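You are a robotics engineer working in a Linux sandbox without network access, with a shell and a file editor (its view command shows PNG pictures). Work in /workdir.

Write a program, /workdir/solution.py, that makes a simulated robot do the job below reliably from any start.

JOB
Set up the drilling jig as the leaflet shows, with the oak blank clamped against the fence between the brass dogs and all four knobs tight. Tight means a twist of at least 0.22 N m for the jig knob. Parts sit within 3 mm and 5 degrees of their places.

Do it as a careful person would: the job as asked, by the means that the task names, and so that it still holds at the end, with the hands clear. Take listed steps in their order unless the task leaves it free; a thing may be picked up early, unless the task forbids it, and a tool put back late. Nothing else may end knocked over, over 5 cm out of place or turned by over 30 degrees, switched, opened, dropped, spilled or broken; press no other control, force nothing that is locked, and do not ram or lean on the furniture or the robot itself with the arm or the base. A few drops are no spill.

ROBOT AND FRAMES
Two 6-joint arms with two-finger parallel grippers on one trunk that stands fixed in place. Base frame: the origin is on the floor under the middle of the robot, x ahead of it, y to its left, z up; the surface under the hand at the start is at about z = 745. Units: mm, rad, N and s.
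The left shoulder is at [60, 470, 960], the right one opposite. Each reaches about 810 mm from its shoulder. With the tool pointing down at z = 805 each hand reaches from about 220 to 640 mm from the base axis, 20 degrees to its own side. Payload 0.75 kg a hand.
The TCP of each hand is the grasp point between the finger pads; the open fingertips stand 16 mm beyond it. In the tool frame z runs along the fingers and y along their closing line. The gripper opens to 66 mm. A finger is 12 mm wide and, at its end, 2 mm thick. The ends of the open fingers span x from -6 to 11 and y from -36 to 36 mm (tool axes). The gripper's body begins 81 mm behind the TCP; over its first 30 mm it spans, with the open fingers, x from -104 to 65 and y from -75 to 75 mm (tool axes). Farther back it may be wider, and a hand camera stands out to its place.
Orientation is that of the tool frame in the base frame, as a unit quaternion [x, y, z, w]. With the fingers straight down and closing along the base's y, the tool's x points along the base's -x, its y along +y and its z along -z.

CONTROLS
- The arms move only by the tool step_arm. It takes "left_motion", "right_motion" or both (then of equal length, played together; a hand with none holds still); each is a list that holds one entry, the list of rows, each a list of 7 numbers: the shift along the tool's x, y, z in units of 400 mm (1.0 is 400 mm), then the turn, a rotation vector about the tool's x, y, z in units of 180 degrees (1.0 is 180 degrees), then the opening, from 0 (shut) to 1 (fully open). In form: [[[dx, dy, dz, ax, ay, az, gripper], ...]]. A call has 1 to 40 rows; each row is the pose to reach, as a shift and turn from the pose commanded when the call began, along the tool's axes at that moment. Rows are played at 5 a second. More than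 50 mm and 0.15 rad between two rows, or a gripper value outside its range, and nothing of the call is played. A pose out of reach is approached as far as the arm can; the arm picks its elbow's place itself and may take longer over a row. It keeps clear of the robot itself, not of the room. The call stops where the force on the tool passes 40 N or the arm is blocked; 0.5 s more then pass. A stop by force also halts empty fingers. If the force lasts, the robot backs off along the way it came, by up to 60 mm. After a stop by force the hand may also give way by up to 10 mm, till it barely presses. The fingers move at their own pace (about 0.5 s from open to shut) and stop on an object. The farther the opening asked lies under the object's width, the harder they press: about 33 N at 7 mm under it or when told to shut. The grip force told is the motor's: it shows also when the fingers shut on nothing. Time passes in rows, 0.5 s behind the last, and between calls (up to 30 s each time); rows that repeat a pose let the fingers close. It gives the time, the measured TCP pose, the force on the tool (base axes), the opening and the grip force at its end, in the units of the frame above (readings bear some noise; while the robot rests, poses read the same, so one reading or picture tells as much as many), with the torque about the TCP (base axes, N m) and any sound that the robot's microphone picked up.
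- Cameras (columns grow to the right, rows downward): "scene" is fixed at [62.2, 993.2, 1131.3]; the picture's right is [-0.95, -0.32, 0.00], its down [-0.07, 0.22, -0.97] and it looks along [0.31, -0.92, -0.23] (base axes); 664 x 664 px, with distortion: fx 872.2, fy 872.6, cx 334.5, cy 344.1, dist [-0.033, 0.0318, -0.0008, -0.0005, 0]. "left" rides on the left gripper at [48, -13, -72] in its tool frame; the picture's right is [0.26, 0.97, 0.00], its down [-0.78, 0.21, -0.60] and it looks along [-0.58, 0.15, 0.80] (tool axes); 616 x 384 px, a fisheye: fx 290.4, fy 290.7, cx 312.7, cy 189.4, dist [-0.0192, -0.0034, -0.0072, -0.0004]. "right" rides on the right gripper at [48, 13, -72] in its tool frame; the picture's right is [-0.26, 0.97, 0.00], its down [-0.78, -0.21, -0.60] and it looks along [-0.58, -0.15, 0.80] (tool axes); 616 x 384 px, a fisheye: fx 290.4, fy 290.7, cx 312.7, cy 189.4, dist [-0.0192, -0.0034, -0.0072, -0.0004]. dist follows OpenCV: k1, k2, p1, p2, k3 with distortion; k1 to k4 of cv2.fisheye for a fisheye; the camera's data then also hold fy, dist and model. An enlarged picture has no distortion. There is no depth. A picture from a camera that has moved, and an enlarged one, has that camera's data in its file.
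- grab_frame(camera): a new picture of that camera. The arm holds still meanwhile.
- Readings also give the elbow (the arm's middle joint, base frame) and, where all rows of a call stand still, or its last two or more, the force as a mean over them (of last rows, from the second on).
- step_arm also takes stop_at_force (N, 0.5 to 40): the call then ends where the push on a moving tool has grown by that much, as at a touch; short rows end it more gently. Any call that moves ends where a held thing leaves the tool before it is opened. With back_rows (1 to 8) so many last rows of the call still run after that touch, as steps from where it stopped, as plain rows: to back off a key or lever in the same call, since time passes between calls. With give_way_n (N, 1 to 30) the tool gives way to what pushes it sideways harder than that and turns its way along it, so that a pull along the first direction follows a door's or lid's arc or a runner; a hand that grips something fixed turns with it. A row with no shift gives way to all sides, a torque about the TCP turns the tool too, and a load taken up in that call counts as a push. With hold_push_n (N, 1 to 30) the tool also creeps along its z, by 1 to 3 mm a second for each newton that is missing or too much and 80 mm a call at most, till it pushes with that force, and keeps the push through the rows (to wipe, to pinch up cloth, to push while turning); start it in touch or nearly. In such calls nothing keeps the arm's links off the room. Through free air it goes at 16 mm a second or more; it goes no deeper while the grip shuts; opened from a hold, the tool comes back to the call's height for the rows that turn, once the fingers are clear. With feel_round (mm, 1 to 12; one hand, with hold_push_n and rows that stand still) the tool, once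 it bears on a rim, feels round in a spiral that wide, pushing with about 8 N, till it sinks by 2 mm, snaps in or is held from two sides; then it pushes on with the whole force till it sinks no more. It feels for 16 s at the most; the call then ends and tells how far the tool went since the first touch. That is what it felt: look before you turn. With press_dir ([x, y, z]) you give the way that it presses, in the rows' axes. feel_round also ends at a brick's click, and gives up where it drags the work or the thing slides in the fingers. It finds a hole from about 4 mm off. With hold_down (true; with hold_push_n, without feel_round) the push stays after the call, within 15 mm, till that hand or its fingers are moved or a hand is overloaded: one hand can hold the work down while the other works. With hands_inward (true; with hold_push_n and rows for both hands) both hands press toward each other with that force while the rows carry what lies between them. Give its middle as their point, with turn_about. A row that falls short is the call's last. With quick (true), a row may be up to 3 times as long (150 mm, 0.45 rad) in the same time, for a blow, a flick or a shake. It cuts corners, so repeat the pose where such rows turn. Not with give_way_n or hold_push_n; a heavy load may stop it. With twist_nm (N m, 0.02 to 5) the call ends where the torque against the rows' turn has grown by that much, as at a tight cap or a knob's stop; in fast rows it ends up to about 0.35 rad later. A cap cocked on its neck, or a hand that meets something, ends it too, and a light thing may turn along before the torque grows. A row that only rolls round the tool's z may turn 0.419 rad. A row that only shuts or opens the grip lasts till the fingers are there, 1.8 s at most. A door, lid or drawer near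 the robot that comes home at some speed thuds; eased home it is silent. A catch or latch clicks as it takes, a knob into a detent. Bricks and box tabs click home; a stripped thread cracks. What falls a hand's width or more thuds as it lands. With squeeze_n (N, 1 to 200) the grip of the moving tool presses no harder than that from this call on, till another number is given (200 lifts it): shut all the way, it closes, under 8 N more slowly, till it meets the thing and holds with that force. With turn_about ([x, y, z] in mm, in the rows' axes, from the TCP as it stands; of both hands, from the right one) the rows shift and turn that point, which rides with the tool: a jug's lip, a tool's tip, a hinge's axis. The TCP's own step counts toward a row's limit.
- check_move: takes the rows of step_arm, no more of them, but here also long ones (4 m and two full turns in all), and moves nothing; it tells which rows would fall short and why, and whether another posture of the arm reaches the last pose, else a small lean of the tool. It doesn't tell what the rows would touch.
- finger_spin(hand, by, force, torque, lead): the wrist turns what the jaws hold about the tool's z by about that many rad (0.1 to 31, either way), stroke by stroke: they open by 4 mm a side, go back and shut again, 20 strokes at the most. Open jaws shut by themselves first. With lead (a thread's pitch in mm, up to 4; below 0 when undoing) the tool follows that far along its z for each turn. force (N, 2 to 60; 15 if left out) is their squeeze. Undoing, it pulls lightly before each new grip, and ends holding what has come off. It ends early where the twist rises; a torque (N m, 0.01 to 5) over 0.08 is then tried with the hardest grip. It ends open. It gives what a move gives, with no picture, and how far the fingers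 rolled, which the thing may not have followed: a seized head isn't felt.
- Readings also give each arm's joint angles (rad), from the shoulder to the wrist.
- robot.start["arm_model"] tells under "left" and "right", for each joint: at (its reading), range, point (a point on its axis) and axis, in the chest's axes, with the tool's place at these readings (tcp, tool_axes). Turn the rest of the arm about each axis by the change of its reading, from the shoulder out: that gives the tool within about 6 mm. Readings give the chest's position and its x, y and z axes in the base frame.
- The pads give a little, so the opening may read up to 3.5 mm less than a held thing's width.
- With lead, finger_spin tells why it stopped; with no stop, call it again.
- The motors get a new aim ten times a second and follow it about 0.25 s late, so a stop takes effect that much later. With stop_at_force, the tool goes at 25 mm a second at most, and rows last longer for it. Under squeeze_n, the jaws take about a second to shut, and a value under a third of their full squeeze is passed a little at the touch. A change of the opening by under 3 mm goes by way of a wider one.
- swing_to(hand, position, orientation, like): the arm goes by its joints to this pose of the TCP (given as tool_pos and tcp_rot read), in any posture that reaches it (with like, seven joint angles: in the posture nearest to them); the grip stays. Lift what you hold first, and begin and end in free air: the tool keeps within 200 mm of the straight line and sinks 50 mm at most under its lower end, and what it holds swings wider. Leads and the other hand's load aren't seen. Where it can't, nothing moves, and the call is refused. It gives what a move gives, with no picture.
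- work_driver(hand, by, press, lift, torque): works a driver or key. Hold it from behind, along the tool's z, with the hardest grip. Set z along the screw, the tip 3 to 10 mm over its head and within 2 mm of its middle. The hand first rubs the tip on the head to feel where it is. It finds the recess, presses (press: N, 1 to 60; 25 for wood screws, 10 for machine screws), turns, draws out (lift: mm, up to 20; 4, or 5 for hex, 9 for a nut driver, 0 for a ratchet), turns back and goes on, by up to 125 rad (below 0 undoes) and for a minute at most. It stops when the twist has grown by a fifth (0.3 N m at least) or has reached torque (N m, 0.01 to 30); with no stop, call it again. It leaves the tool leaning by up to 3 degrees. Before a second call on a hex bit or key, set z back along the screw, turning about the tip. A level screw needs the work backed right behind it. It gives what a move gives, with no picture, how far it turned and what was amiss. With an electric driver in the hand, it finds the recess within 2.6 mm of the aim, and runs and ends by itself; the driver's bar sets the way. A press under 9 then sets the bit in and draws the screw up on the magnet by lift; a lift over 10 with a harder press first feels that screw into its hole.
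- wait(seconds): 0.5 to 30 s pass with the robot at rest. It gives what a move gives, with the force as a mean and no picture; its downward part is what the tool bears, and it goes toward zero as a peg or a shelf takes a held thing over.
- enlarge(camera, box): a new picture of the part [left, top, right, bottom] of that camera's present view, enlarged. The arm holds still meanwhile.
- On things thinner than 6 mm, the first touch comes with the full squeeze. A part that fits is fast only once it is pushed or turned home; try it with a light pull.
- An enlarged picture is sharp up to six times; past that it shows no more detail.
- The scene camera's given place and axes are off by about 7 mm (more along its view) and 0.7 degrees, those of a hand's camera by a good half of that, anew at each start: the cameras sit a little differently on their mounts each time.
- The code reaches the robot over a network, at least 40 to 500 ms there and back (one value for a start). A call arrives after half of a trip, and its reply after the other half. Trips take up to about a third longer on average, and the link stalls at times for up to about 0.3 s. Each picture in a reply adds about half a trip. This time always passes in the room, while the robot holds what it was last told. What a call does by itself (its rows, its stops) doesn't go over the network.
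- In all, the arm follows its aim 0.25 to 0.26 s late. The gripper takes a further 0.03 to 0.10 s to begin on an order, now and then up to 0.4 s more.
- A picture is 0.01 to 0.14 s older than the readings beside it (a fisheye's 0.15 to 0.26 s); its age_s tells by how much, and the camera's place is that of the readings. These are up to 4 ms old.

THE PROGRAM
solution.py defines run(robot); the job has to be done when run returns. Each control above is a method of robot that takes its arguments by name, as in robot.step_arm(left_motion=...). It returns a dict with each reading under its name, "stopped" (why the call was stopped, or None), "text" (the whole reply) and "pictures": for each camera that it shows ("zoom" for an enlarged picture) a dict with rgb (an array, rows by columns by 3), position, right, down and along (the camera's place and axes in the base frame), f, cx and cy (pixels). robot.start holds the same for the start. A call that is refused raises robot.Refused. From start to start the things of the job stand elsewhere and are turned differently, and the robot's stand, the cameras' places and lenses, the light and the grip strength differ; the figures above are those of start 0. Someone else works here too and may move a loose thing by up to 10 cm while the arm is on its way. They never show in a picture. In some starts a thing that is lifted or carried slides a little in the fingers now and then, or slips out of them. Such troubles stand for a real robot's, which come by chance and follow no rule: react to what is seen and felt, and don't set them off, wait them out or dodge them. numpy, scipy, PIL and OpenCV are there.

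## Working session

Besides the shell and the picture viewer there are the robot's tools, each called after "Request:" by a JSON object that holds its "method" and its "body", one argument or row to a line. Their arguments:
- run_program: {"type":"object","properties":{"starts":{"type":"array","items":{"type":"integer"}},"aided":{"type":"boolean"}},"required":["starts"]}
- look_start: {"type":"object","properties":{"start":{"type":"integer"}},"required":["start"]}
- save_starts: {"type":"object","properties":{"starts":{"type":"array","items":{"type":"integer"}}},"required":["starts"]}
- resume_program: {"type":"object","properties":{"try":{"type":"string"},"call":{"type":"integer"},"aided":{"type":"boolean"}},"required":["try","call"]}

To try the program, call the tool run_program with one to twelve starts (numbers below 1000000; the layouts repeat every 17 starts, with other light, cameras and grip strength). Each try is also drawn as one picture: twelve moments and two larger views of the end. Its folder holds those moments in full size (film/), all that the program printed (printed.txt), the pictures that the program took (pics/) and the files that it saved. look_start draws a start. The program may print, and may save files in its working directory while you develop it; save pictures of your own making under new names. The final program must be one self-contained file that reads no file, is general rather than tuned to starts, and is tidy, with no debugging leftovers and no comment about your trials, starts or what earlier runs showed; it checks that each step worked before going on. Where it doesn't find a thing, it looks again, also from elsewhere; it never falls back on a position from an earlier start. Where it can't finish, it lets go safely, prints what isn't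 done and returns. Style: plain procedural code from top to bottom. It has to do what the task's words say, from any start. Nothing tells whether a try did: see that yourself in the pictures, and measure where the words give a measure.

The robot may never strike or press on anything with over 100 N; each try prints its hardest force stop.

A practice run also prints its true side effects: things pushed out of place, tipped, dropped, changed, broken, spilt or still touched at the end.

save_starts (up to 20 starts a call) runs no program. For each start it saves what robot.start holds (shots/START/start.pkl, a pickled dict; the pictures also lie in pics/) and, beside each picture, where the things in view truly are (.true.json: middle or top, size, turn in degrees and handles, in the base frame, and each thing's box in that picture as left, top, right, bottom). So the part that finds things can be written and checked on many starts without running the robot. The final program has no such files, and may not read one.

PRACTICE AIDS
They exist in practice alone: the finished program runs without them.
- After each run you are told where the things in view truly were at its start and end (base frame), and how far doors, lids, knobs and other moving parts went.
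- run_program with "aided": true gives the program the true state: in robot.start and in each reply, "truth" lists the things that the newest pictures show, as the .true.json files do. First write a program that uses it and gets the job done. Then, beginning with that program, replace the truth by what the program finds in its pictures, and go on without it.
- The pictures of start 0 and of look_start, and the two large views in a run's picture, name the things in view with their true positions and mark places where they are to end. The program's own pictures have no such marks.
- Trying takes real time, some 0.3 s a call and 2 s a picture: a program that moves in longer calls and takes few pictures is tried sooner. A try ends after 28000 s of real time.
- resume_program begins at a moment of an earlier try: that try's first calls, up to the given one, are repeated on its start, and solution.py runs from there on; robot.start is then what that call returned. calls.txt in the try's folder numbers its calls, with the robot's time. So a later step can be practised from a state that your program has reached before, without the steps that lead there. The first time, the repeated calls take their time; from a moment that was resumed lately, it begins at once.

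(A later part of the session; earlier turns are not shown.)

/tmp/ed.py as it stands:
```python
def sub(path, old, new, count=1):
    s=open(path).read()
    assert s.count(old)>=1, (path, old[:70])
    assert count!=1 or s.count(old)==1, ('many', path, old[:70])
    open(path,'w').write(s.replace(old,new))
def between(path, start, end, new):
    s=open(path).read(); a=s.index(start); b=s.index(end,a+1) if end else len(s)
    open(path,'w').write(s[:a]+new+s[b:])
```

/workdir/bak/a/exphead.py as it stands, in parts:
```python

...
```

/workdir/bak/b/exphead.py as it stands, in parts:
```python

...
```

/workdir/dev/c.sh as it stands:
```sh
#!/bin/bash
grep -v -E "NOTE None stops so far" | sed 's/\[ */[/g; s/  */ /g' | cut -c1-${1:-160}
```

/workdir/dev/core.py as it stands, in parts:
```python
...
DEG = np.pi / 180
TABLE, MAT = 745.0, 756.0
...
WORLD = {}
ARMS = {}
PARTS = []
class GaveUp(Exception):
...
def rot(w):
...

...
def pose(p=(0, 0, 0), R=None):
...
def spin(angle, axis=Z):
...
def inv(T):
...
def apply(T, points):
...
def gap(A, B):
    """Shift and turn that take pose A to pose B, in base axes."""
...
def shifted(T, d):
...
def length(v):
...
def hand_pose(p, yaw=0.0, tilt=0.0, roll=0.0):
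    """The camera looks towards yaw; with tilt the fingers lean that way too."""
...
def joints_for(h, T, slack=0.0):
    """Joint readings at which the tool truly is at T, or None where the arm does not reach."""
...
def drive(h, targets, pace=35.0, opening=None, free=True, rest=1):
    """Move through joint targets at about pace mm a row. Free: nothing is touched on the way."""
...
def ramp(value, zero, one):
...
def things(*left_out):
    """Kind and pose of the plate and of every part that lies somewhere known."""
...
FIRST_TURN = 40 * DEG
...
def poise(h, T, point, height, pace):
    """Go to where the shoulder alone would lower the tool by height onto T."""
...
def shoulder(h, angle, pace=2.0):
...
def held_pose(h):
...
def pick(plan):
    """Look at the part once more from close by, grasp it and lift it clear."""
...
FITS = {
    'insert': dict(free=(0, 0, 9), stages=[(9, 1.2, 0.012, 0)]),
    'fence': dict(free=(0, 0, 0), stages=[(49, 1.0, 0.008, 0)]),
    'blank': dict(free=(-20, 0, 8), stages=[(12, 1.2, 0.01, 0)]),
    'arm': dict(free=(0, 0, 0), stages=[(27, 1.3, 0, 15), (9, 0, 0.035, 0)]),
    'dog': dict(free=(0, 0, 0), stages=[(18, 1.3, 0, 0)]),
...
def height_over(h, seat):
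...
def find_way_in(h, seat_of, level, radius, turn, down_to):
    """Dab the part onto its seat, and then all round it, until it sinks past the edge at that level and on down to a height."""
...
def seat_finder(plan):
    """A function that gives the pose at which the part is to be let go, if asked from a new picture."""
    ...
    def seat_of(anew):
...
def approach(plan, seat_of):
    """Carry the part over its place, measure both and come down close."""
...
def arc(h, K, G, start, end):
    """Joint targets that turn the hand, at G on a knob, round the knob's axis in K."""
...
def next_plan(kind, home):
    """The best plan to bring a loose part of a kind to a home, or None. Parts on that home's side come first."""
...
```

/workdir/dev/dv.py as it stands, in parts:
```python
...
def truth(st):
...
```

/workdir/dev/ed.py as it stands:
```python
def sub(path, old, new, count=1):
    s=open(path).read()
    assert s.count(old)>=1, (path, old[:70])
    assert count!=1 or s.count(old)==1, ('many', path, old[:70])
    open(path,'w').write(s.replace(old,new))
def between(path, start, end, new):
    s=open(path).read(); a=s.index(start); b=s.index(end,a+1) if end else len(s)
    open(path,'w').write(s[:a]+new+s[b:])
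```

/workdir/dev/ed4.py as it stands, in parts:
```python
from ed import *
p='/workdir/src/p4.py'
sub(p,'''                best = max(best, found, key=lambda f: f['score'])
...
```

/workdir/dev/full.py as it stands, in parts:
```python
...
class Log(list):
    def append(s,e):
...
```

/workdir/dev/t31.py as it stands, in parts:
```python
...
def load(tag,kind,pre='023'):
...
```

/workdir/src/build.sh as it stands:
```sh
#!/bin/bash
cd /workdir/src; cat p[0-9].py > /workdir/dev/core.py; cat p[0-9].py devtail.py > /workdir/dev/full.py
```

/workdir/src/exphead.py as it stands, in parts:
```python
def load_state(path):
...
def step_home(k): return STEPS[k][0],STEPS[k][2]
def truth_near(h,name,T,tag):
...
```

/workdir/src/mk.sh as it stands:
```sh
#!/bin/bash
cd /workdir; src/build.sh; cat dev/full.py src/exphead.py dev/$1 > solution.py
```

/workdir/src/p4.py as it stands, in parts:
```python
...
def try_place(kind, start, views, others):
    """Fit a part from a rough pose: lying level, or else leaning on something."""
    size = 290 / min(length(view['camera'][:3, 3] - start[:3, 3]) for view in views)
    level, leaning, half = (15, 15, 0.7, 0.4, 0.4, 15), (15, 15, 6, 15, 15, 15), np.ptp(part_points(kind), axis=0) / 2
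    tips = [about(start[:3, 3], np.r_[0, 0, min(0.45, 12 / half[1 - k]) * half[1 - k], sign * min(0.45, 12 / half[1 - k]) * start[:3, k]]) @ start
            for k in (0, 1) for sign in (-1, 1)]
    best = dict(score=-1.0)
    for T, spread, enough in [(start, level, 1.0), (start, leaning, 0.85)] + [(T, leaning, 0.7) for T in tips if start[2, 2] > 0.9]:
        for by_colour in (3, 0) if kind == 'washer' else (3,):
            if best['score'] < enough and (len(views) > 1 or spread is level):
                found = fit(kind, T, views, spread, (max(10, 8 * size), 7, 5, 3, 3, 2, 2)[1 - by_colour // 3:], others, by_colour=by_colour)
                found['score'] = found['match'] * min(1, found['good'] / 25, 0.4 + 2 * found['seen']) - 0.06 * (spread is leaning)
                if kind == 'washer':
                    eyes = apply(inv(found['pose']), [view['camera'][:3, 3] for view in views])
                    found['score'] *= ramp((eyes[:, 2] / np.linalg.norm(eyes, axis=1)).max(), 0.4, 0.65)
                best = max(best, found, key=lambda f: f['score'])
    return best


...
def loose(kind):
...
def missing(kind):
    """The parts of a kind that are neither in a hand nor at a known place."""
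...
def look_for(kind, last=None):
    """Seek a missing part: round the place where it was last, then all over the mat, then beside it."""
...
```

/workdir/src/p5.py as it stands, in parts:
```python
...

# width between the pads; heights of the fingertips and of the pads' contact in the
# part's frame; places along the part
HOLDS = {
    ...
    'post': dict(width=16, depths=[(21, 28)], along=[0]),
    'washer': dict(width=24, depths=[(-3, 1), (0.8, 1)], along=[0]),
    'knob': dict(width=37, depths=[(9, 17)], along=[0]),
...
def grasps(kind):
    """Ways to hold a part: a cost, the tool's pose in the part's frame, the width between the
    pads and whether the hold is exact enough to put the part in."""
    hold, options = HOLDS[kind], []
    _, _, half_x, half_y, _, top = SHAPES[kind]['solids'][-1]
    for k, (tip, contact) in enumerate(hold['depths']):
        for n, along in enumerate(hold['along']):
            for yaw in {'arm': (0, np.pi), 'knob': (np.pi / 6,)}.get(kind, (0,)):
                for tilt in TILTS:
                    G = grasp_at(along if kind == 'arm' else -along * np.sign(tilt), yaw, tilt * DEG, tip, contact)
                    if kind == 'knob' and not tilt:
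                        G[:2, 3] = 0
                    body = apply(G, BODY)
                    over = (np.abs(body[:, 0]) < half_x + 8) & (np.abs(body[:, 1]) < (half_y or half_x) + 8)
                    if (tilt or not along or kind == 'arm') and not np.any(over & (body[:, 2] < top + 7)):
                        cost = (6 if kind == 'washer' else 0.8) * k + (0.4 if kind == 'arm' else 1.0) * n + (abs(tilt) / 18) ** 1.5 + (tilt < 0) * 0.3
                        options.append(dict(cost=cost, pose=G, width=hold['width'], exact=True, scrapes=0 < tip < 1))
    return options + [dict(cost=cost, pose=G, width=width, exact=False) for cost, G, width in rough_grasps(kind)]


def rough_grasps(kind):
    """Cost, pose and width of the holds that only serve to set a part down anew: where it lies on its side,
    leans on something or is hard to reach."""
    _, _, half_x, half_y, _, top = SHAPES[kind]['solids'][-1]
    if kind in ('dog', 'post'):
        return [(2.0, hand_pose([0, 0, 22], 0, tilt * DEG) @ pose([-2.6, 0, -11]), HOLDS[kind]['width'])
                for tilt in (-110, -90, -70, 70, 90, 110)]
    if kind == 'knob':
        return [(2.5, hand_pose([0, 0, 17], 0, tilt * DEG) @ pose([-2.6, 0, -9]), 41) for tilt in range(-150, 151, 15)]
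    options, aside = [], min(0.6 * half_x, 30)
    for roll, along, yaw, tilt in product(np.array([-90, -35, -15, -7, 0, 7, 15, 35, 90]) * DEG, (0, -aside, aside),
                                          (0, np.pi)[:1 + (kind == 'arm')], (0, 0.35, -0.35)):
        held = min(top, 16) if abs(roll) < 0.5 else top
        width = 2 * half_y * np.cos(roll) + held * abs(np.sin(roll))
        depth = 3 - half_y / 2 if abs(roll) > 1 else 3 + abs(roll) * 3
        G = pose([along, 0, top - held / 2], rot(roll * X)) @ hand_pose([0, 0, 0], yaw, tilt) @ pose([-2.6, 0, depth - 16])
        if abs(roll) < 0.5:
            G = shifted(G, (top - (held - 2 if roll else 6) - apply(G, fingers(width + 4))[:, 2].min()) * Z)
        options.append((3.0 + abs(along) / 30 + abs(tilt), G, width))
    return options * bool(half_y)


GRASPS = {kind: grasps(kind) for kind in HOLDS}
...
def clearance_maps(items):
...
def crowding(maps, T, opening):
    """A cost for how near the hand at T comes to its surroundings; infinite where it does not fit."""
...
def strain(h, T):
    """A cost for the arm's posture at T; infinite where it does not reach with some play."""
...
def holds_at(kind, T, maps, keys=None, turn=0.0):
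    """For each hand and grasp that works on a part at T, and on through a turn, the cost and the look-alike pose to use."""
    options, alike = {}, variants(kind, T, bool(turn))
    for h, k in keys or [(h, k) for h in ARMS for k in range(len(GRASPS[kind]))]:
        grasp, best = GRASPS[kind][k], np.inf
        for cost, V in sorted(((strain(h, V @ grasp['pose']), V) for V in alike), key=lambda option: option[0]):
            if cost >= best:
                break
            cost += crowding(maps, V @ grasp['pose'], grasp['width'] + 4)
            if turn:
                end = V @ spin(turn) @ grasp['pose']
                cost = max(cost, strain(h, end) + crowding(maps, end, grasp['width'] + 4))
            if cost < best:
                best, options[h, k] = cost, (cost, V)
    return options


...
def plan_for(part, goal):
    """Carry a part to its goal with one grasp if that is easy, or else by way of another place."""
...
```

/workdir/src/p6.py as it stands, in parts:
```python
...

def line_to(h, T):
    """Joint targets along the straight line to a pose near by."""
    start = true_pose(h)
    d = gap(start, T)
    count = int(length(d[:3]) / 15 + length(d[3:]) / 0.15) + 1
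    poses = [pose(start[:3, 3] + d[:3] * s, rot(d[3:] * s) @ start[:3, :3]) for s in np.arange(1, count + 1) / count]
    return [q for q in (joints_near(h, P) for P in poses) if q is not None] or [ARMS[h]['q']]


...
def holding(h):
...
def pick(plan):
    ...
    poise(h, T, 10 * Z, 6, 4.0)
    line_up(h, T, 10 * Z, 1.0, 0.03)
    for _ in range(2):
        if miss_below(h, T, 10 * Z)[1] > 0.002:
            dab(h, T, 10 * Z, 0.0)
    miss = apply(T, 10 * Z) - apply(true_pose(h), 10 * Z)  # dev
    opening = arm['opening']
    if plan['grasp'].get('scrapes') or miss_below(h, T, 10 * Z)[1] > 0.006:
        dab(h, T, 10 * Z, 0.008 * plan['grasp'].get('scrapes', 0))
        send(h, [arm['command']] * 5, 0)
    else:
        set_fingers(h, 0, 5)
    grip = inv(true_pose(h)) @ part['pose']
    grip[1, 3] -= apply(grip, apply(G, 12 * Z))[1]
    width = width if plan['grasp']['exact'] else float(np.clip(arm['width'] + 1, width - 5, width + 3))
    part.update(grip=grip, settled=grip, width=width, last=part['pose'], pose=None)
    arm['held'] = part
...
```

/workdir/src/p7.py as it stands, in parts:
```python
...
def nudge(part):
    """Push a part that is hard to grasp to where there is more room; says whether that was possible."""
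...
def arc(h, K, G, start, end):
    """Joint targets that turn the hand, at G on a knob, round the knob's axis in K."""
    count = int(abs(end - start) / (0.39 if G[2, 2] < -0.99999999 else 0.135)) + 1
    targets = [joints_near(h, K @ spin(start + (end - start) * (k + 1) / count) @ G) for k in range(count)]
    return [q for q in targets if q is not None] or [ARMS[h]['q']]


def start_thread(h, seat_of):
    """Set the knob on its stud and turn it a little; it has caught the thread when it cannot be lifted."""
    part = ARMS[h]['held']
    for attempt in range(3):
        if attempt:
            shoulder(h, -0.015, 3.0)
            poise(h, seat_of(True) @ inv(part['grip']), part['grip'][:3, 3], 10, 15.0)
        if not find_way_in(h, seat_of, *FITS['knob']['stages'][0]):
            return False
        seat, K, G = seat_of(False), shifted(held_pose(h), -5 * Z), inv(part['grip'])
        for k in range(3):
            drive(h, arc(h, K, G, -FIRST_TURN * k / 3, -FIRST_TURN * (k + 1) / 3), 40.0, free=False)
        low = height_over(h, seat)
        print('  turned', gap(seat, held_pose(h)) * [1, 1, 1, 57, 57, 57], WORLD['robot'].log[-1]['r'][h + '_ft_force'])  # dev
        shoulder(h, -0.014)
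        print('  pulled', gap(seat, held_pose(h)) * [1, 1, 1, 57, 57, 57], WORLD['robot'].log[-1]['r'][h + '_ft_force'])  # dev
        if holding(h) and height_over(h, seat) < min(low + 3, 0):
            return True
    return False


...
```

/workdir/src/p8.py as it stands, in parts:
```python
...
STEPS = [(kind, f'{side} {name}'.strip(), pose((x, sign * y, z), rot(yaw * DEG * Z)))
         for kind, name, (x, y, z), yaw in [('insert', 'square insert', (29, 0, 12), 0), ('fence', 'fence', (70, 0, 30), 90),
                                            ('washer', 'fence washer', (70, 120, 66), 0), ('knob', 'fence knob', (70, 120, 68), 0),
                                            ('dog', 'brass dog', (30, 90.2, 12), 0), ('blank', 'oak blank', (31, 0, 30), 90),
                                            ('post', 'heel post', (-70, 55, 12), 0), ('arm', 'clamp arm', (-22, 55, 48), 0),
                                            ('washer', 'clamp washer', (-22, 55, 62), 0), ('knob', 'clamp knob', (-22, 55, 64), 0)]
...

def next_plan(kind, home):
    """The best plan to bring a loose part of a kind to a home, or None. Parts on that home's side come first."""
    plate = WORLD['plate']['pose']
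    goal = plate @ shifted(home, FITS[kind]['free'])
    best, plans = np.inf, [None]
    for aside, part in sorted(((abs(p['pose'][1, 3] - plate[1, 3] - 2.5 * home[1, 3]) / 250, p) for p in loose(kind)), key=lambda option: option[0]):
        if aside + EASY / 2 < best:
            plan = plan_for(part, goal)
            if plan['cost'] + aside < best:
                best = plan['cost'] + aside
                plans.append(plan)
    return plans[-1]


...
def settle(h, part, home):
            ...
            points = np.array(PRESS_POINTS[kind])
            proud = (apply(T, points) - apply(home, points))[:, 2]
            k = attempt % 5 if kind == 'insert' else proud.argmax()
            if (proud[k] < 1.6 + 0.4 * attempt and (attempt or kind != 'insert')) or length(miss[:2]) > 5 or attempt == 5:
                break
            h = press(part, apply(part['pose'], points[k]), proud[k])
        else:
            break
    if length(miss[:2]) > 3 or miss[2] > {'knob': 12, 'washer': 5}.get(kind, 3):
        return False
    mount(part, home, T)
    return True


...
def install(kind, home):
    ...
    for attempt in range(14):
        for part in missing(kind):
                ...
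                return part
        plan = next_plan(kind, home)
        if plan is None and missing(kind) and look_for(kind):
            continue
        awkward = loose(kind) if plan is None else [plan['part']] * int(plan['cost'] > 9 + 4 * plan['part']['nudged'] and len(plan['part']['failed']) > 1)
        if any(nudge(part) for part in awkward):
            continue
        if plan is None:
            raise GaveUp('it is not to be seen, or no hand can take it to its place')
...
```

```bash
cd /workdir; cat dev/e4.py; ls runs | grep 028; for d in runs/028*; do cat $d/out.txt | dev/c.sh 150 | tail -22; done; grep -B7 -A6 -E "turned \[.* -(9|1[01])\.[0-9] " runs/027_start38/out.txt | dev/c.sh 170 | head -32
```

```text
def body(rb):
    load_state('/workdir/runs/027_start38/state5.pkl'); rb.limit=rb.n+70
    part=[p for p in mounted() if p['kind']=='knob'][0]
    try: print('TIGHT',real_tighten(part,STEPS[4][2]))
    except Budget: print('budget')
    rb.limit=9999; h=busy_hand()
    truth_near(h,'knob',part['pose'][:3,3],'end')
028_start38
tighten left tilt 45 window 90 call 347
 plate [0.4 0.4 0. -0. 0. -0. ] match 0.91 good 31 [0.7 0.4 0.5]
 home [-0.8 -0.4 1. -0.2 -0.4 -0.3] match 0.78 good 89 fill 0.93
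 stroke 10 of 10 [1. -0.9 7. ] w 34.9 tq -0.14 F [-8.3, 5.9, 4.1]
 stroke 10 of 10 [0.9 -1.1 6.9] w 34.9 tq -0.04 F [-9.5, 5.6, 3.8]
 stroke 10 of 10 [0.2 -1.1 7. ] w 34.9 tq -0.10 F [-11.0, 7.2, 4.9]
 stroke 4 of 4 [0.4 -1. 6.9] w 34.9 tq 0.26 F [-11.4, 6.5, 3.8]
 plate [-0.3 -0.1 0.1 -0. 0. -0. ] match 0.84 good 196 [0.1 0.1 0.1]
 home [-0.5 -0.1 3. 1.3 4.1 -30.6] match 0.49 good 49 fill 0.93
 above -0.2 None turned 1.0 free -2.4 
 overview [0.2 -0.2 0. 0. 0.1 0.2] match 0.93 good 226
 fence [0.3 0.3 -0. 0. 0. -0. ] match 0.96
TIGHT False
TRUTH end mine [593.8 49. 823.8] true [591.0, 50.0, 840.0] [829.0, 852.0] tilt 0 diff [-2.8 1. 16.2] plate [520.0, -70.0, 796.0] [523.8 -71. 756. ] to
fails [] calls 364 real 43
 home [0.4 -0. 0. -0.7 0.8 0. ] match 0.93 good 40 fill 1.00
== knob [70. 120. 68.] left cost 3.5 call 307 589.8
pick knob left tilt 30 [367.9 208.6 755.9] [0.2 0.3 -0.8] match 1.00 seen 0.90 fill 0.75
 miss [-0.6 1.7 -0.1] [-0.4 1.6 0.1] width 34.6
 grip [-0.2 0.1 -0.4 0.6 0.1 0.3] match 1.00 good 75
 plate [-0.6 0.2 0.8 -0. -0. -0.2] match 0.80 good 218 [0.1 0.1 0.1]
 dab 0 aim [0. 0. 0.] poised [-0. 0.1 0.2 -0. -0. ] landed [-0.6 -0. -4.8 0.2 0.1 -0.1] F 4.7
 turned [-1.6 0.2 -10.9 0.4 0.2 -39.7] [-9.9, 6.5, -0.8]
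 pulled [0. -0.7 -3.6 0.3 -0.6 -39.7] [8.5, -7.9, -0.9]
 grip [2.6 -0.4 -2.8 1.8 3.1 1.2] match 1.00 good 74
 plate [-0.3 0.1 0.5 -0.1 0.1 0.2] match 0.96 good 242 [0.1 0.1 0.1]
 dab 0 aim [0. 0. 0.] poised [0.1 -0.2 -0.7 0.4 -0.1] landed [-0.6 -0.8 -4.1 -0.6 0.5 -0.3] F 1.4
 turned [-2.5 -0.7 -9.7 -0.6 0.5 -40.3] [-11.0, 7.9, 1.5]
 pulled [-2.4 -0.4 -8.2 -0.4 0.3 -40.4] [9.4, -6.7, -2.4]
 plate [0.5 -0.3 0.5 -0.1 0. -0.2] match 0.95 good 261 [0.1 0.1 0.1]
 home [-0.5 -0.4 -8.7 -0. -0.5 38.2] match 1.00 good 88 fill 0.76
== knob [70. -120. 68.] right cost 0.9 call 347 693.3
pick knob right tilt 8 [369.5 -351.9 755.3] [0.4 0.3 0.1] match 0.91 seen 1.00 fill 0.72
 miss [0. 0.2 0.6] [0.7 0.8 0.5] width 34.2
```

```bash
cd /workdir; mkdir -p bak/c; cp src/*.py bak/c/; cat > dev/e5.py <<'EOF'
def body(rb):
    load_state('/workdir/runs/027_start38/state4.pkl'); rb.limit=rb.n+150
    kind,home=step_home(4); plan=next_plan(kind,home); h=plan['hand']; part=plan['part']
    pick(plan); seat_of=seat_finder(plan); approach(plan,seat_of); print('call',rb.n)
    def tell(tag):
        seat=seat_of(False); print(tag,gap(seat,held_pose(h))*[1,1,1,57,57,57],rb.log[-1]['r'].get(h+'_ft_force'),rb.log[-1]['r'].get(h+'_torque'))
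        truth_near(h,'knob',apply(held_pose(h),11.5*Z),tag)
    tell('poised')
    for rep in range(2):
        find_way_in(h,seat_of,*FITS['knob']['stages'][0]); tell('in')
        seat,K,G=seat_of(False),shifted(held_pose(h),-5*Z),inv(part['grip'])
        for k in range(3):
            drive(h,arc(h,K,G,-FIRST_TURN*k/3,-FIRST_TURN*(k+1)/3),40.0,free=False); tell('turn%d'%k)
        shoulder(h,-0.014); tell('pulled')
        if height_over(h,seat)<-2.5 and height_over(h,seat)>-6: break
        shoulder(h,-0.02,3.0); tell('more')
        poise(h,seat_of(True)@inv(part['grip']),part['grip'][:3,3],10,15.0)
EOF
src/mk.sh e5.py; python -c "
import pickle;print(pickle.load(open('/workdir/runs/027_start38/state4.pkl','rb'))[0])"
```

```text
307
```

Request:
{"method": "resume_program", "body": {
  "try": "027_start38",
  "call": 307,
  "aided": true
}}

```text
start 38: the program ran to its end; ended at 715 s after 57 calls; force stops 0; side effects: dt knob0 is still touched; picture: runs/029_start38/film.png
truly, at the start (base frame, mm): drilling jig plate middle [520.0, -70.0, 796.0], turned -90.0 degrees; square insert middle [484.0, 150.0, 765.0], turned 22.0 degrees; cherry fence middle [370.0, -70.0, 774.0], turned -90.0 degrees; oak blank middle [585.0, -350.0, 765.0], turned -90.0 degrees; brass dog middle [585.0, 140.0, 776.0], turned -90.0 degrees; blue heel post middle [429.0, 264.0, 778.0], turned -99.0 degrees; red clamp arm middle [660.0, -403.0, 757.0], turned 9.0 degrees; brass dog middle [585.0, 200.0, 776.0], turned -90.0 degrees; blue heel post middle [287.0, 40.0, 767.0], turned -150.0 degrees; red clamp arm middle [412.0, -494.0, 752.0], turned -81.0 degrees; wide washer middle [408.0, 140.0, 765.0], turned -90.0 degrees; wide washer middle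 [408.0, -280.0, 765.0], turned -90.0 degrees; wide washer middle [352.0, 140.0, 765.0], turned -90.0 degrees; wide washer middle [352.0, -280.0, 765.0], turned -90.0 degrees; jig knob middle [365.0, 210.0, 767.0], turned -90.0 degrees; jig knob middle [365.0, -350.0, 767.0], turned -90.0 degrees
truly, at the end (base frame, mm): drilling jig plate middle [525.0, -71.0, 796.0], turned -93.0 degrees; square insert middle [554.0, -72.0, 777.0], turned 87.0 degrees; cherry fence middle [595.0, -75.0, 804.0], turned -93.0 degrees; oak blank middle [585.0, -350.0, 765.0], turned -90.0 degrees; brass dog middle [585.0, 140.0, 776.0], turned -90.0 degrees; blue heel post middle [429.0, 264.0, 778.0], turned -99.0 degrees; red clamp arm middle [661.0, -403.0, 757.0], turned 8.0 degrees; brass dog middle [585.0, 200.0, 776.0], turned -90.0 degrees; blue heel post middle [287.0, 40.0, 767.0], turned -150.0 degrees; red clamp arm middle [412.0, -494.0, 752.0], turned -81.0 degrees; wide washer middle [602.0, 44.0, 823.0], turned 76.0 degrees; wide washer middle [408.0, -280.0, 765.0], turned -90.0 degrees; wide washer middle [352.0, 140.0, 765.0], turned -90.0 degrees; wide washer middle [588.0, -195.0, 823.0], turned -86.0 degrees; jig knob middle [601.0, 48.0, 863.0], turned 95.0 degrees; jig knob middle [365.0, -350.0, 767.0], turned -90.0 degrees
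  plate [ 2.3 -1.   0.4 -0.1  0.2 -1.3] match 0.95 good 239 [0.1 0.1 0.1]
fails [] calls 364 real 171
```

```bash
cd /workdir; cat runs/029_start38/out.txt | dev/c.sh 200 | sed 's/ plate \[5.*//' 
```

```text
pick knob left tilt 30 [367.9 208.6 755.9] [0.1 0.1 -0.8] match 1.00 seen 0.89 fill 0.76
 miss [0.6 -0.7 0.6] [1. -0.9 0.7] width 34.5
 grip [0.4 0.2 -0.4 0.1 0.2 0.3] match 0.97 good 72
 plate [-0.7 0.2 0.3 -0. 0. -0.2] match 0.86 good 210 [0.1 0.1 0.1]
call 319
poised [1. 0.6 5.2 -0.1 -0.2 0.3] [6.0, -5.4, 0.5] [0.07, 0.08, -0.07]
TRUTH poised mine [594.5 49.5 851.9] true [592.0, 51.0, 852.0] [841.0, 864.0] tilt 0 diff [-2.5 1.5 0.1]
 dab 0 aim [0. 0. 0.] poised [-0.4 0.3 0.1 0.4 0. ] landed [-0.8 0.1 -4.2 0.2 0.5 -0. ] F 1.5
in [-0.8 0.1 -4.2 0.2 0.5 -0. ] [-5.8, 7.0, 1.5] [-0.12, -0.26, 0.01]
TRUTH in mine [592.8 48.9 842.4] true [590.0, 50.0, 843.0] [831.0, 854.0] tilt 0 diff [-2.8 1.1 0.6]
turn0 [-0.6 0. -4.1 0.2 0.5 -13.1] [4.0, -3.8, 4.8] [0.32, 0.15, 0.08]
TRUTH turn0 mine [593. 48.9 842.6] true [590.0, 50.0, 843.0] [831.0, 854.0] tilt 0 diff [-3. 1.1 0.4]
turn1 [-26.5 19.4 -14.9 0.3 1.4 -26.8] [4.4, -3.0, -2.0] [-0.01, -0.06, -0.03]
TRUTH turn1 mine [567.2 68.2 831.7] true [565.0, 70.0, 833.0] [819.0, 848.0] tilt 7 diff [-2.2 1.8 1.3]
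turn2 [-3.1 3.8 -8.6 0.4 1.4 -39.9] [-18.3, 14.9, 4.8] [0.01, -0.01, 0.05]
TRUTH turn2 mine [590.6 52.6 838.1] true [587.0, 55.0, 841.0] [823.0, 858.0] tilt 14 diff [-3.6 2.4 2.9]
pulled [-3.8 4.9 -8.5 0.6 1.9 -40.1] [-0.6, 1.0, -2.7] [-0.09, -0.06, 0.0]
TRUTH pulled mine [590.1 53.6 838.2] true [587.0, 56.0, 841.0] [824.0, 859.0] tilt 14 diff [-3.1 2.4 2.8]
more [-2.3 4.1 0.6 0.5 1.2 -40.1] [9.8, -7.1, -1.9] [0.05, 0.04, 0.0]
TRUTH more mine [591.4 52.8 847.3] true [588.0, 55.0, 850.0] [832.0, 867.0] tilt 14 diff [-3.4 2.2 2.7]
 regrip? 0.54 40 -> 0.97 70 [-2.4 3.1 1.7 11.3 7.2 -0.4]
 grip [-2.5 0.1 -4.4 1. -12.8 -0.6] match 0.97 good 70
 plate [2.9 -0.5 0.3 -0. 0. -1.7] match 0.96 good 238 [0.1 0.1 0.1]
 dab 0 aim [0. 0. 0.] poised [-0.3 -0.6 -0.8 0.6 0.1] landed [-0.4 -0.3 -3.8 -0.5 0.7 0.1] F 2.2
in [-0.4 -0.3 -3.8 -0.5 0.7 0.1] [-2.7, 4.0, 2.2] [-0.11, -0.06, -0.08]
TRUTH in mine [599.7 46.2 842.9] true [597.0, 47.0, 843.0] [831.0, 854.0] tilt 0 diff [-2.7 0.8 0.1]
turn0 [-0.4 -0.3 -4.3 -0.1 0.4 -13.3] [-0.2, -1.3, 4.0] [0.31, 0.05, 0.1]
TRUTH turn0 mine [599.6 46.1 842.4] true [597.0, 47.0, 843.0] [831.0, 854.0] tilt 0 diff [-2.6 0.9 0.6]
turn1 [2.1 5.2 -11.1 -0.2 0.7 -26.2] [-0.4, 0.7, 2.0] [0.12, 0.0, -0.05]
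TRUTH turn1 mine [602.2 51.5 835.6] true [599.0, 56.0, 844.0] [826.0, 862.0] tilt 17 diff [-3.2 4.5 8.4]
turn2 [3. 5.7 -10.9 -0.2 0.5 -39.3] [-7.1, 6.7, 1.0] [0.06, -0.06, 0.03]
TRUTH turn2 mine [603.1 52. 835.8] true [601.0, 56.0, 845.0] [827.0, 863.0] tilt 16 diff [-2.1 4. 9.2]
pulled [4.3 6.2 -7.7 0. 0.3 -39.3] [5.4, -2.4, -2.7] [0.08, -0.03, -0.04]
TRUTH pulled mine [604.3 52.5 838.9] true [602.0, 57.0, 848.0] [830.0, 866.0] tilt 17 diff [-2.3 4.5 9.1]
more [3.7 6.7 -5.6 0.3 0.5 -39.5] [1.2, -1.3, -3.7] [-0.01, 0.02, -0.07]
TRUTH more mine [603.7 53. 841.1] true [601.0, 57.0, 850.0] [832.0, 868.0] tilt 17 diff [-2.7 4. 8.9]
 regrip? 0.32 22 -> 0.53 39 [1.8 -4.1 -5.2 -3.3 -6.5 0.1]
 grip [1.2 0.6 -1. 0.3 -0.2 0. ] match 0.32 good 22
 plate [2.3 -1. 0.4 -0.1 0.2 -1.3] match 0.95 good 239 [0.1 0.1 0.1]
fails [] calls 364 real 171
```

```bash
cd /workdir; python - <<'EOF'
import pickle,numpy as np
np.set_printoptions(suppress=True,precision=2,linewidth=200)
L=pickle.load(open('runs/029_start38/calls.pkl','rb'))
for c in L:
    if 322<=c['n']<=334 and c['name']!='grab_frame': print(c['n'],c['name'],c['rows'],c['r'].get('left_joint angles'),c['r'].get('left_tool_pos'),c['before']['left'])
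EOF
```

```text
322 step_arm 2 [0.771, 1.019, 0.0, 0.661, -0.36, 1.019, -2.587] [583.0, 44.7, 863.6] [-0.77  1.    0.64  0.35  1.01  2.59]
323 step_arm 4 [0.771, 1.019, 0.0, 0.661, -0.36, 1.012, -2.587] [583.7, 43.8, 864.3] [-0.77  1.    0.65  0.36  1.01  2.58]
324 step_arm 3 [0.771, 1.019, 0.0, 0.66, -0.36, 1.012, -2.587] [583.8, 43.8, 864.5] [-0.77  1.    0.65  0.36  1.01  2.58]
325 step_arm 3 [0.771, 1.019, 0.0, 0.66, -0.36, 1.012, -2.587] [583.9, 43.7, 864.6] [-0.77  1.    0.65  0.36  1.01  2.58]
326 step_arm 2 [0.771, 1.019, 0.0, 0.658, -0.36, 1.012, -2.587] [584.0, 43.7, 864.8] [-0.77  1.    0.65  0.36  1.01  2.58]
327 step_arm 8 [0.771, 1.035, 0.0, 0.658, -0.36, 1.011, -2.587] [583.2, 43.9, 855.2] [-0.77  1.    0.65  0.36  1.01  2.58]
329 step_arm 3 [0.733, 0.984, 0.0, 0.757, -0.216, 0.909, -2.896] [583.0, 45.1, 852.9] [-0.77  1.03  0.65  0.36  1.01  2.59]
331 step_arm 40 [0.702, 0.894, 0.0, 0.953, -0.089, 0.806, 1.044] [567.8, 57.5, 844.4] [-0.73  0.96  0.76  0.21  0.9   2.91]
332 step_arm 21 [0.689, 0.846, 0.0, 1.056, -0.024, 0.754, 3.014] [556.8, 65.4, 839.6] [-0.7   0.86  0.95  0.09  0.8  -1.05]
334 step_arm 3 [0.646, 1.007, 0.0, 0.723, 0.124, 0.965, 2.697] [581.3, 52.1, 843.6] [-0.68  0.81  1.05  0.02  0.75 -3.02]
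```

```bash
cd /workdir/dev; cat > f1.py <<'EOF'
from ed import *
S='/workdir/src/'
sub(S+'p5.py',"""                cost = max(cost, strain(h, end) + crowding(maps, end, grasp['width'] + 4))
            if cost < best:""","""                cost = max(cost, strain(h, end) + crowding(maps, end, grasp['width'] + 4))
            if cost < best and (not turn or abs(joints_for(h, end)[5] - joints_for(h, V @ grasp['pose'])[5]) < 2):""")
sub(S+'p5.py',"depths=[(-3, 1), (0.8, 1)]","depths=[(-3, 1), (2.5, 1)]")
sub(S+'p5.py',"""                        G[:2, 3] = 0
""","""                        G[:2, 3] = 0
                    if tip > contact:
                        G[0, 3] += np.clip(tilt / 8, -3.5, 3.5)
""")
sub(S+'p5.py',"scrapes=0 < tip < 1","scrapes=tip > contact")
sub(S+'p5.py',"""# width between the pads; heights of the fingertips and of the pads' contact in the
# part's frame; places along the part""","""# width between the pads; heights of the fingertips and of the pads' contact in the part's frame (fingertips
# that are higher than the contact go on down till they scrape the ground); places along the part""")
sub(S+'p6.py',"0.008 * plan['grasp'].get('scrapes', 0)","0.012 * plan['grasp'].get('scrapes', 0)")
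sub(S+'p6.py',"""def line_to(h, T):
""","""def joints_along(h, poses):
    \"\"\"Joint targets for poses near by, without those that are out of reach or beyond the wrist's stop.\"\"\"
    targets = [ARMS[h]['q']]
    for q in (joints_near(h, T) for T in poses):
        if q is not None and np.abs(q - targets[-1]).max() < 2.5:
            targets.append(q)
    return targets[1:] or targets


def line_to(h, T):
""")
sub(S+'p6.py',"""    poses = [pose(start[:3, 3] + d[:3] * s, rot(d[3:] * s) @ start[:3, :3]) for s in np.arange(1, count + 1) / count]
    return [q for q in (joints_near(h, P) for P in poses) if q is not None] or [ARMS[h]['q']]
""","""    return joints_along(h, [pose(start[:3, 3] + d[:3] * s, rot(d[3:] * s) @ start[:3, :3]) for s in np.arange(1, count + 1) / count])
""")
sub(S+'p7.py',"""    targets = [joints_near(h, K @ spin(start + (end - start) * (k + 1) / count) @ G) for k in range(count)]
    return [q for q in targets if q is not None] or [ARMS[h]['q']]
""","""    return joints_along(h, [K @ spin(start + (end - start) * (k + 1) / count) @ G for k in range(count)])
""")
sub(S+'p7.py',"""        low = height_over(h, seat)
""","""        if height_over(h, seat) < -7:
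            seat = seat_of(True)
        low = height_over(h, seat)
""")
sub(S+'p7.py',"if holding(h) and height_over(h, seat) < min(low + 3, 0):","if holding(h) and low > -7.5 and height_over(h, seat) < min(low + 3, 0):")
sub(S+'p8.py',"""miss[2] > {'knob': 12, 'washer': 5}.get(kind, 3):""","""miss[2] > {'knob': 12, 'washer': 5}.get(kind, 3) or (kind == 'knob' and miss[2] < 3.5):""")
sub(S+'p8.py',"""def next_plan(kind, home):
    \"\"\"The best plan to bring a loose part of a kind to a home, or None. Parts on that home's side come first.\"\"\"""","""def next_plan(kind, parts, home):
    \"\"\"The best plan to bring one of the loose parts to a home, or None. Parts on that home's side come first.\"\"\"""")
sub(S+'p8.py',"p) for p in loose(kind)), key","p) for p in parts), key")
sub(S+'p8.py',"""        plan = next_plan(kind, home)
        if plan is None and missing(kind) and look_for(kind):
            continue
        awkward = loose(kind) if plan is None else [plan['part']] * int(plan['cost'] > 9 + 4 * plan['part']['nudged'] and len(plan['part']['failed']) > 1)
        if any(nudge(part) for part in awkward):
            continue
""","""        on_jig = [part for part in loose(kind) if part['pose'][2, 3] > MAT + 20 and part['nudged'] < 2]
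        plan = next_plan(kind, on_jig or loose(kind), home)
        if plan is None and not on_jig and missing(kind) and look_for(kind):
            continue
        awkward = on_jig or loose(kind)
        if plan:
            awkward = [plan['part']] * int(plan['cost'] > 9 + 4 * plan['part']['nudged'] and len(plan['part']['failed']) > 1)
        if any(nudge(part) for part in awkward) or (on_jig and plan is None):
            continue
""")
sub(S+'p4.py',"""    for T, spread, enough in [(start, level, 1.0), (start, leaning, 0.85)] + [(T, leaning, 0.7) for T in tips if start[2, 2] > 0.9]:""",
"""    tries = [(start, level, 1.0), (start, leaning, 0.85)] + [(T, leaning, 0.7) for T in tips if start[2, 2] > 0.9]
    for T, spread, enough in tries:""")
sub(S+'p4.py',"""                    found['score'] *= ramp((eyes[:, 2] / np.linalg.norm(eyes, axis=1)).max(), 0.4, 0.65)
""","""                    found['score'] *= ramp((eyes[:, 2] / np.linalg.norm(eyes, axis=1)).max(), 0.4, 0.65)
                    found['score'] *= spread is level or found['pose'][2, 2] < np.cos(9 * DEG)
""")
EOF
python f1.py; ../src/build.sh; cat dv.py | head -40; cat > t48.py <<'EOF'
from dv import *
import sys,time
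for run,st in (('027_start41',16),('027_start43',16),('027_start42',8),('027_start42',16)):
    try: n,W,A,P=pickle.load(open(f'/workdir/runs/{run}/state{st}.pkl','rb'))
    except Exception as e: print(e); continue
    WORLD.update(W); ARMS.update(A); PARTS[:]=P
    print(run,st,'plate',WORLD['plate']['pose'][:3,3])
    for part in loose('knob'):
        if part['pose'][2,2]>0.9: continue
        maps=clearance_maps(things(part)); src=holds_at('knob',part['pose'],maps); t=time.time()
        print(' knob',part['pose'][:3,3],'axis',part['pose'][:3,2].round(2).tolist(),'sources',[(k,round(c,1),round(np.degrees(np.arctan2(GRASPS['knob'][k[1]]['pose'][0,2],-GRASPS['knob'][k[1]]['pose'][2,2])))) for k,(c,V) in src.items()])
        p=plan_for(part,WORLD['plate']['pose']@shifted(STEPS[st][2],FITS['knob']['free'])); print('  plan',p['cost'],time.time()-t)
EOF
python t48.py
```

```text
import pickle,json,glob,numpy as np,cv2,time
from PIL import Image
import core; from core import *
np.set_printoptions(suppress=True,linewidth=200,precision=2)
def unpack(v):
    if v['rgb'].ndim==3: return v
    return dict(v,rgb=cv2.imdecode(v['rgb'],1),clear=np.unpackbits(v['clear']).reshape(384,616),open=np.unpackbits(v['open']).reshape(384,616))
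def views(run): return pickle.load(open(f'/workdir/runs/{run}/views.pkl','rb'))
def truth(st):
    seen={}
    for f in glob.glob(f'/workdir/shots/{st%17}/pics/*.true.json'):
        d=json.load(open(f)); L=d if isinstance(d,list) else d.get('things',d)
        for t in L: seen[(t['name'],tuple(t['centre']))]=t
    return list(seen.values())
def big(view,scale=2): return cv2.resize(view['rgb'],None,fx=scale,fy=scale,interpolation=cv2.INTER_CUBIC)
def dots(im,view,P,col=(0,255,0)):
    scale=im.shape[1]/616
    for u,v in (project(view,P)+.5)*scale-.5:
        if abs(u)<9000 and abs(v)<9000: cv2.circle(im,(int(round(u)),int(round(v))),1 if scale>2.5 else 0,col,-1)
    return im
def overlay(im,view,kind,T,col=(0,255,0)):
    rows,_=outline(kind,apply(inv(T),view['camera'][:3,3])); return dots(im,view,apply(T,rows[:,:3]),col)
def crop(view,things,centre,half=60,scale=4):
    im=big(view,scale)
    for k,(kind,T) in enumerate(things): overlay(im,view,kind,T,[(0,255,0),(255,0,255),(0,255,255)][k%3])
    u,v=project(view,np.array(centre,float)); u=int(np.clip(u,half,616-half)); v=int(np.clip(v,half,384-half))
    return im[(v-half)*scale:(v+half)*scale,(u-half)*scale:(u+half)*scale]
def sheet(ims,cols,name='a'):
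    H=max(i.shape[0] for i in ims);W=max(i.shape[1] for i in ims)
    ims=[np.pad(i,((0,H-i.shape[0]),(0,W-i.shape[1]),(0,0))) for i in ims]; ims+=[ims[0]*0]*(-len(ims)%cols)
    Image.fromarray(np.vstack([np.hstack(ims[i:i+cols]) for i in range(0,len(ims),cols)])).save(f'/workdir/v/{name}.png')
class Fake:
    def __init__(s,start): s.start=start
KIND={'square insert':'insert','cherry fence':'fence','oak blank':'blank','brass dog':'dog','blue heel post':'post','red clamp arm':'arm','wide washer':'washer','jig knob':'knob'}
def tparts(st):
    "truth carried into my frame by way of the plate"
    L=truth(st); pl=[x for x in L if 'plate' in x['name']][0]
    M=WORLD['plate']['pose']@inv(pose([*pl['centre'][:2],756],rot((pl['yaw']+90)*DEG*Z)))
    return [(KIND[t['name']],apply(M,t['centre']),t) for t in L if t['name'] in KIND]
027_start41 16 plate [ 474.47 -171.92  756.  ]
 knob [ 517.41 -351.46  779.01] axis [-0.0, -0.0, -1.0] sources []
  plan inf 0.1031351089477539
027_start43 16 plate [ 474.37 -170.23  756.  ]
 knob [498.96  -6.87 765.25] axis [0.54, 0.6, 0.6] sources []
  plan inf 0.08361935615539551
027_start42 8 plate [ 522.59 -215.15  756.  ]
 knob [531.66 -94.75 809.78] axis [0.0, 0.0, -1.0] sources []
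  plan inf 0.14024114608764648
[Errno 2] No such file or directory: '/workdir/runs/027_start42/state16.pkl'
```

```bash
cd /workdir/dev; cat > f2.py <<'EOF'
from ed import *
S='/workdir/src/'
sub(S+'p5.py',"""        return [(2.5, hand_pose([0, 0, 17], 0, tilt * DEG) @ pose([-2.6, 0, -9]), 41) for tilt in range(-150, 151, 15)]
""","""        return ([(2.5, hand_pose([0, 0, 17], 0, tilt * DEG) @ pose([-2.6, 0, -9]), 41) for tilt in range(-135, 136, 15)]
                + [(2.5, hand_pose([0, 0, 5], yaw, tilt * DEG) @ pose([-2.6, 0, -13]), 21) for tilt in (128, 135, 142) for yaw in (0, np.pi / 6)])
""")
EOF
python f2.py; ../src/build.sh; python t48.py; cd ..; show(){ awk -v k="$2" '/^STEP FAILED/{ if ($3==k) {printf "%s", buf; print; exit} buf=""; next} {buf=buf $0 "\n"}' runs/$1/out.txt | grep -E "^(==|pick|nudge|LOOKED|DROPPED|STEP|  found|  pushed|  home|  set down|  miss|  regrip|  not in|  pressed)" | tail -$3 | dev/c.sh 140; echo; }; show 027_start43 10 24; show 027_start42 6 22
```

```text
027_start41 16 plate [ 474.47 -171.92  756.  ]
 knob [ 517.41 -351.46  779.01] axis [-0.0, -0.0, -1.0] sources [(('right', 32), np.float64(1.1), 135), (('right', 33), np.float64(1.0), 139), (('right', 34), np.float64(0.4), 142), (('right', 35), np.float64(0.3), 146)]
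  plan 11.505603721947459 1.2096035480499268
027_start43 16 plate [ 474.37 -170.23  756.  ]
 knob [498.96  -6.87 765.25] axis [0.54, 0.6, 0.6] sources []
  plan inf 0.08317327499389648
027_start42 8 plate [ 522.59 -215.15  756.  ]
 knob [531.66 -94.75 809.78] axis [0.0, 0.0, -1.0] sources [(('right', 30), np.float64(0.5), 128), (('right', 31), np.float64(0.6), 132), (('right', 32), np.float64(0.5), 135), (('right', 33), np.float64(0.6), 139), (('right', 34), np.float64(0.5), 142), (('right', 35), np.float64(0.5), 146)]
  plan 11.586265037823381 1.1620855331420898
[Errno 2] No such file or directory: '/workdir/runs/027_start42/state16.pkl'
 set down [261. 204.3 765.1] [1.4 0.3 0.4 0. -0. 0.1]
== dog [30. -90.2 12. ] left cost 6.5 staged call 491 961.4
pick dog left tilt 45 [262.4 204.6 765.1] [-0.3 0.2 0.4] match 0.86 seen 1.00 fill 0.98
 miss [-1.9 0.2 -0.6] [-1.8 -0.1 -0.4] width 17.9
 set down [281. 69.3 756. ] [1.9 -0.6 1.3 -0.1 -0.7 0.1]
== dog [30. -90.2 12. ] right cost 1.5 call 507 1002.0
pick dog right tilt 14 [283. 68.6 756. ] [0.1 0.1 -1.7] match 0.85 seen 1.00 fill 0.88
 miss [-0.5 0.7 -0.3] [0. 0.3 -0.3] width 17.8
 home [-0.3 -0.4 -0.3 -0.5 -0.2 0. ] match 0.82 good 31 fill 0.73
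== blank [31. 0. 30.] right cost 1.9 call 526 1041.6
pick blank right tilt 1 [540.7 -449.1 755.4] [-0.4 -0.2 -0.4] match 1.00 seen 0.75 fill 1.00
 miss [-0.9 -0.3 -0.3] [-1. -0.2 -0.2] width 49.2
 home [-0.3 0.1 -0.8 0.3 -0.4 0.4] match 0.99 good 75 fill 1.00
 pushed right tilt 0 by 24.5 [20.9 4.8 1.3] [-7.9, -4.5, 3.5]
 home [-0.8 0.9 -0.9 0.4 0.1 -1.3] match 0.93 good 90 fill 1.00
 pushed right tilt 0 by 9.6 [4.9 1.6 0.2] [-7.9, -5.0, 4.4]
 home [0.8 1.8 -0.8 -0.7 0.2 -0.5] match 0.90 good 89 fill 1.00
== post [-70. 55. 12.] right cost 0.0 call 561 1112.3
pick post right tilt 0 [279.8 -11.2 756.1] [0. 0.3 -0.6] match 0.77 seen 1.00 fill 0.98
 miss [-0.4 0.4 0.6] [-0.7 -1.1 -0.2] width 14.4
 regrip? 0.72 18 -> 0.90 19 [-0.4 0.1 1.1 1.8 -0.4 0.1]
 home [0. 0.1 0.8 0.6 -0. 0. ] match 0.67 good 28 fill 0.96
nudge post inf []
STEP FAILED 10 post GaveUp('it is not to be seen, or no hand can take it to its place')

 pushed left tilt 37 by 20.0 [9.5 8.4 -0.1] [0.7, -2.4, 0.1]
 found dog [586.8 0.2 755.2] tilt 0 score 1.11
LOOKED dog True last [602.2 13.9 754.8] calls 5 13s truth []
nudge dog 7.26785696722229 [array([0.7, 0.7, 0. ]), np.float64(757.6383283447841), 20]
 pushed left tilt 37 by 20.0 [4.4 3.6 -0.7] [-8.8, 5.8, 4.1]
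 found dog [587. 0.4 755. ] tilt 0 score 1.04
LOOKED dog True last [600.9 14.3 755.2] calls 5 12s truth []
nudge dog 7.268683317251218 [array([0.7, 0.7, 0. ]), np.float64(757.5055109758873), 20]
 pushed left tilt 37 by 20.0 [0.7 -5. -0.7] [-1.8, -4.6, 4.2]
 found dog [587.7 0.4 754.6] tilt 0 score 1.09
LOOKED dog True last [601.1 14.6 755. ] calls 5 11s truth []
nudge dog 7.790972407879301 [array([0.7, 0.7, 0. ]), np.float64(757.0979762627929), 20]
 pushed left tilt 37 by 20.0 [9.4 5.2 -0.1] [2.6, -6.7, 1.5]
 found dog [586.9 0.2 755.3] tilt 0 score 1.07
LOOKED dog True last [601.8 14.6 754.6] calls 5 12s truth []
nudge dog 7.269037608240242 [array([0.7, 0.7, 0. ]), np.float64(757.7080045419442), 20]
 pushed left tilt 37 by 20.0 [4.4 -1.2 -0.6] [4.7, -9.2, 1.1]
 found dog [587. 0.4 755.2] tilt 0 score 1.07
LOOKED dog True last [601. 14.4 755.3] calls 5 12s truth []
nudge dog 7.251955482812328 [array([0.7, 0.7, 0. ]), np.float64(757.6910329864465), 20]
 pushed left tilt 37 by 20.0 [12.6 8.6 1.1] [0.3, -0.8, 1.4]
STEP FAILED 6 dog GaveUp('it did not go in')
```

```bash
cd /workdir; show(){ awk -v k="$2" '/^STEP FAILED/{ if ($3==k) {printf "%s", buf; print; exit} buf=""; next} {buf=buf $0 "\n"}' runs/$1/out.txt | grep -E "^(==|pick|nudge|LOOKED|DROPPED|STEP|  found|  pushed|  home|  set down|  miss|  regrip|  not in|  pressed)" | tail -$3 | head -$4 | dev/c.sh 140; echo; }; show 027_start42 6 62 16; grep -E "post" runs/027_start43/out.txt | dev/c.sh 130 | head -8; cd dev; python - <<'EOF'
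from dv import *
for run,st,kind in (('027_start43',10,'post'),('027_start42',7,'dog')):
    n,W,A,P=pickle.load(open(f'/workdir/runs/{run}/state{st}.pkl','rb')); WORLD.update(W); ARMS.update(A); PARTS[:]=P
    print(run,'plate',WORLD['plate']['pose'][:3,3])
    for part in loose(kind):
        c=part['pose'][:3,3]; print(kind,c,part['pose'][:3,2],[(k,T[:3,3].round().tolist()) for k,T in things(part) if length(T[:2,3]-c[:2])<110])
print([ (t['name'],t['centre']) for t in truth(42) if 'dog' in t['name']], [ (t['name'],t['centre']) for t in truth(43) if 'post' in t['name']])
EOF
```

```text
 miss [-0. 1.7 2.9] [-0.9 1.4 2.4] width 34.4
 regrip? 0.58 53 -> 0.66 60 [-1.2 -0.6 0.6 0. 0.1 0.8]
 home [0.6 0.4 -0.1 -0.2 -0.7 34.5] match 0.94 good 103 fill 0.84
== knob [70. -120. 68.] right cost 0.1 call 247 402.8
pick knob right tilt 1 [371.3 -497.5 755.1] [0.3 -0.1 -0.4] match 0.92 seen 0.96 fill 0.55
 miss [1.6 -0.2 1.1] [1.3 0.7 0.8] width 34.9
 home [0.6 -0.3 -2.5 0.2 0.2 20.4] match 0.96 good 95 fill 0.38
nudge dog 7.303338820846662 [array([0.7, 0.7, 0. ]), np.float64(757.9995933362192), 20]
 pushed left tilt 37 by 20.0 [9.6 6.9 -1. ] [4.2, -5.1, 1.7]
 found dog [586.1 -4.2 754.3] tilt 0 score 1.12
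LOOKED dog True last [597.9 10.4 755.6] calls 5 13s truth []
nudge dog 7.413834602900685 [array([0.7, 0.7, 0. ]), 757.0, 20]
 pushed left tilt 37 by 20.0 [6.7 3.2 0.1] [5.2, -8.9, 1.8]
 found dog [586.3 -4.3 754.3] tilt 0 score 1.11
LOOKED dog True last [600.3 9.9 754.3] calls 5 9s truth []
nudge dog 7.440265679714599 [array([0.7, 0.7, 0. ]), 757.0, 20]

 found post [279.8 -11.2 756.1] tilt 0 score 1.03
 found post [485.1 2.5 755.9] tilt 0 score 1.00
 early post [279.8 -11.2 756.1] [np.float64(0.03407072915672717), np.float64(0.03407072915672717)]
 early post [485.1 2.5 755.9] [np.float64(1.3246586384853472), np.float64(1.3246586384853472)]
== post [-70. 55. 12.] right cost 0.0 call 561 1112.3
pick post right tilt 0 [279.8 -11.2 756.1] [0. 0.3 -0.6] match 0.77 seen 1.00 fill 0.98
nudge post inf []
STEP FAILED 10 post GaveUp('it is not to be seen, or no hand can take it to its place')
027_start43 plate [ 474.05 -169.99  756.  ]
post [485.1    2.52 755.89] [-0.  0.  1.] [('dog', [504.0, -80.0, 768.0]), ('knob', [544.0, -50.0, 831.0]), ('knob', [499.0, -7.0, 765.0]), ('washer', [505.0, -37.0, 786.0]), ('washer', [544.0, -50.0, 822.0])]
027_start42 plate [ 522.27 -214.74  756.  ]
dog [576.38  74.   755.74] [-0.  0.  1.] [('post', [475.0, 75.0, 755.0]), ('post', [627.0, 73.0, 756.0])]
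[('brass dog', [585.0, -10.0, 776.0]), ('brass dog', [579.0, 68.0, 776.0])] [('blue heel post', [277.0, -11.0, 778.0]), ('blue heel post', [482.0, 2.0, 778.0])]
```

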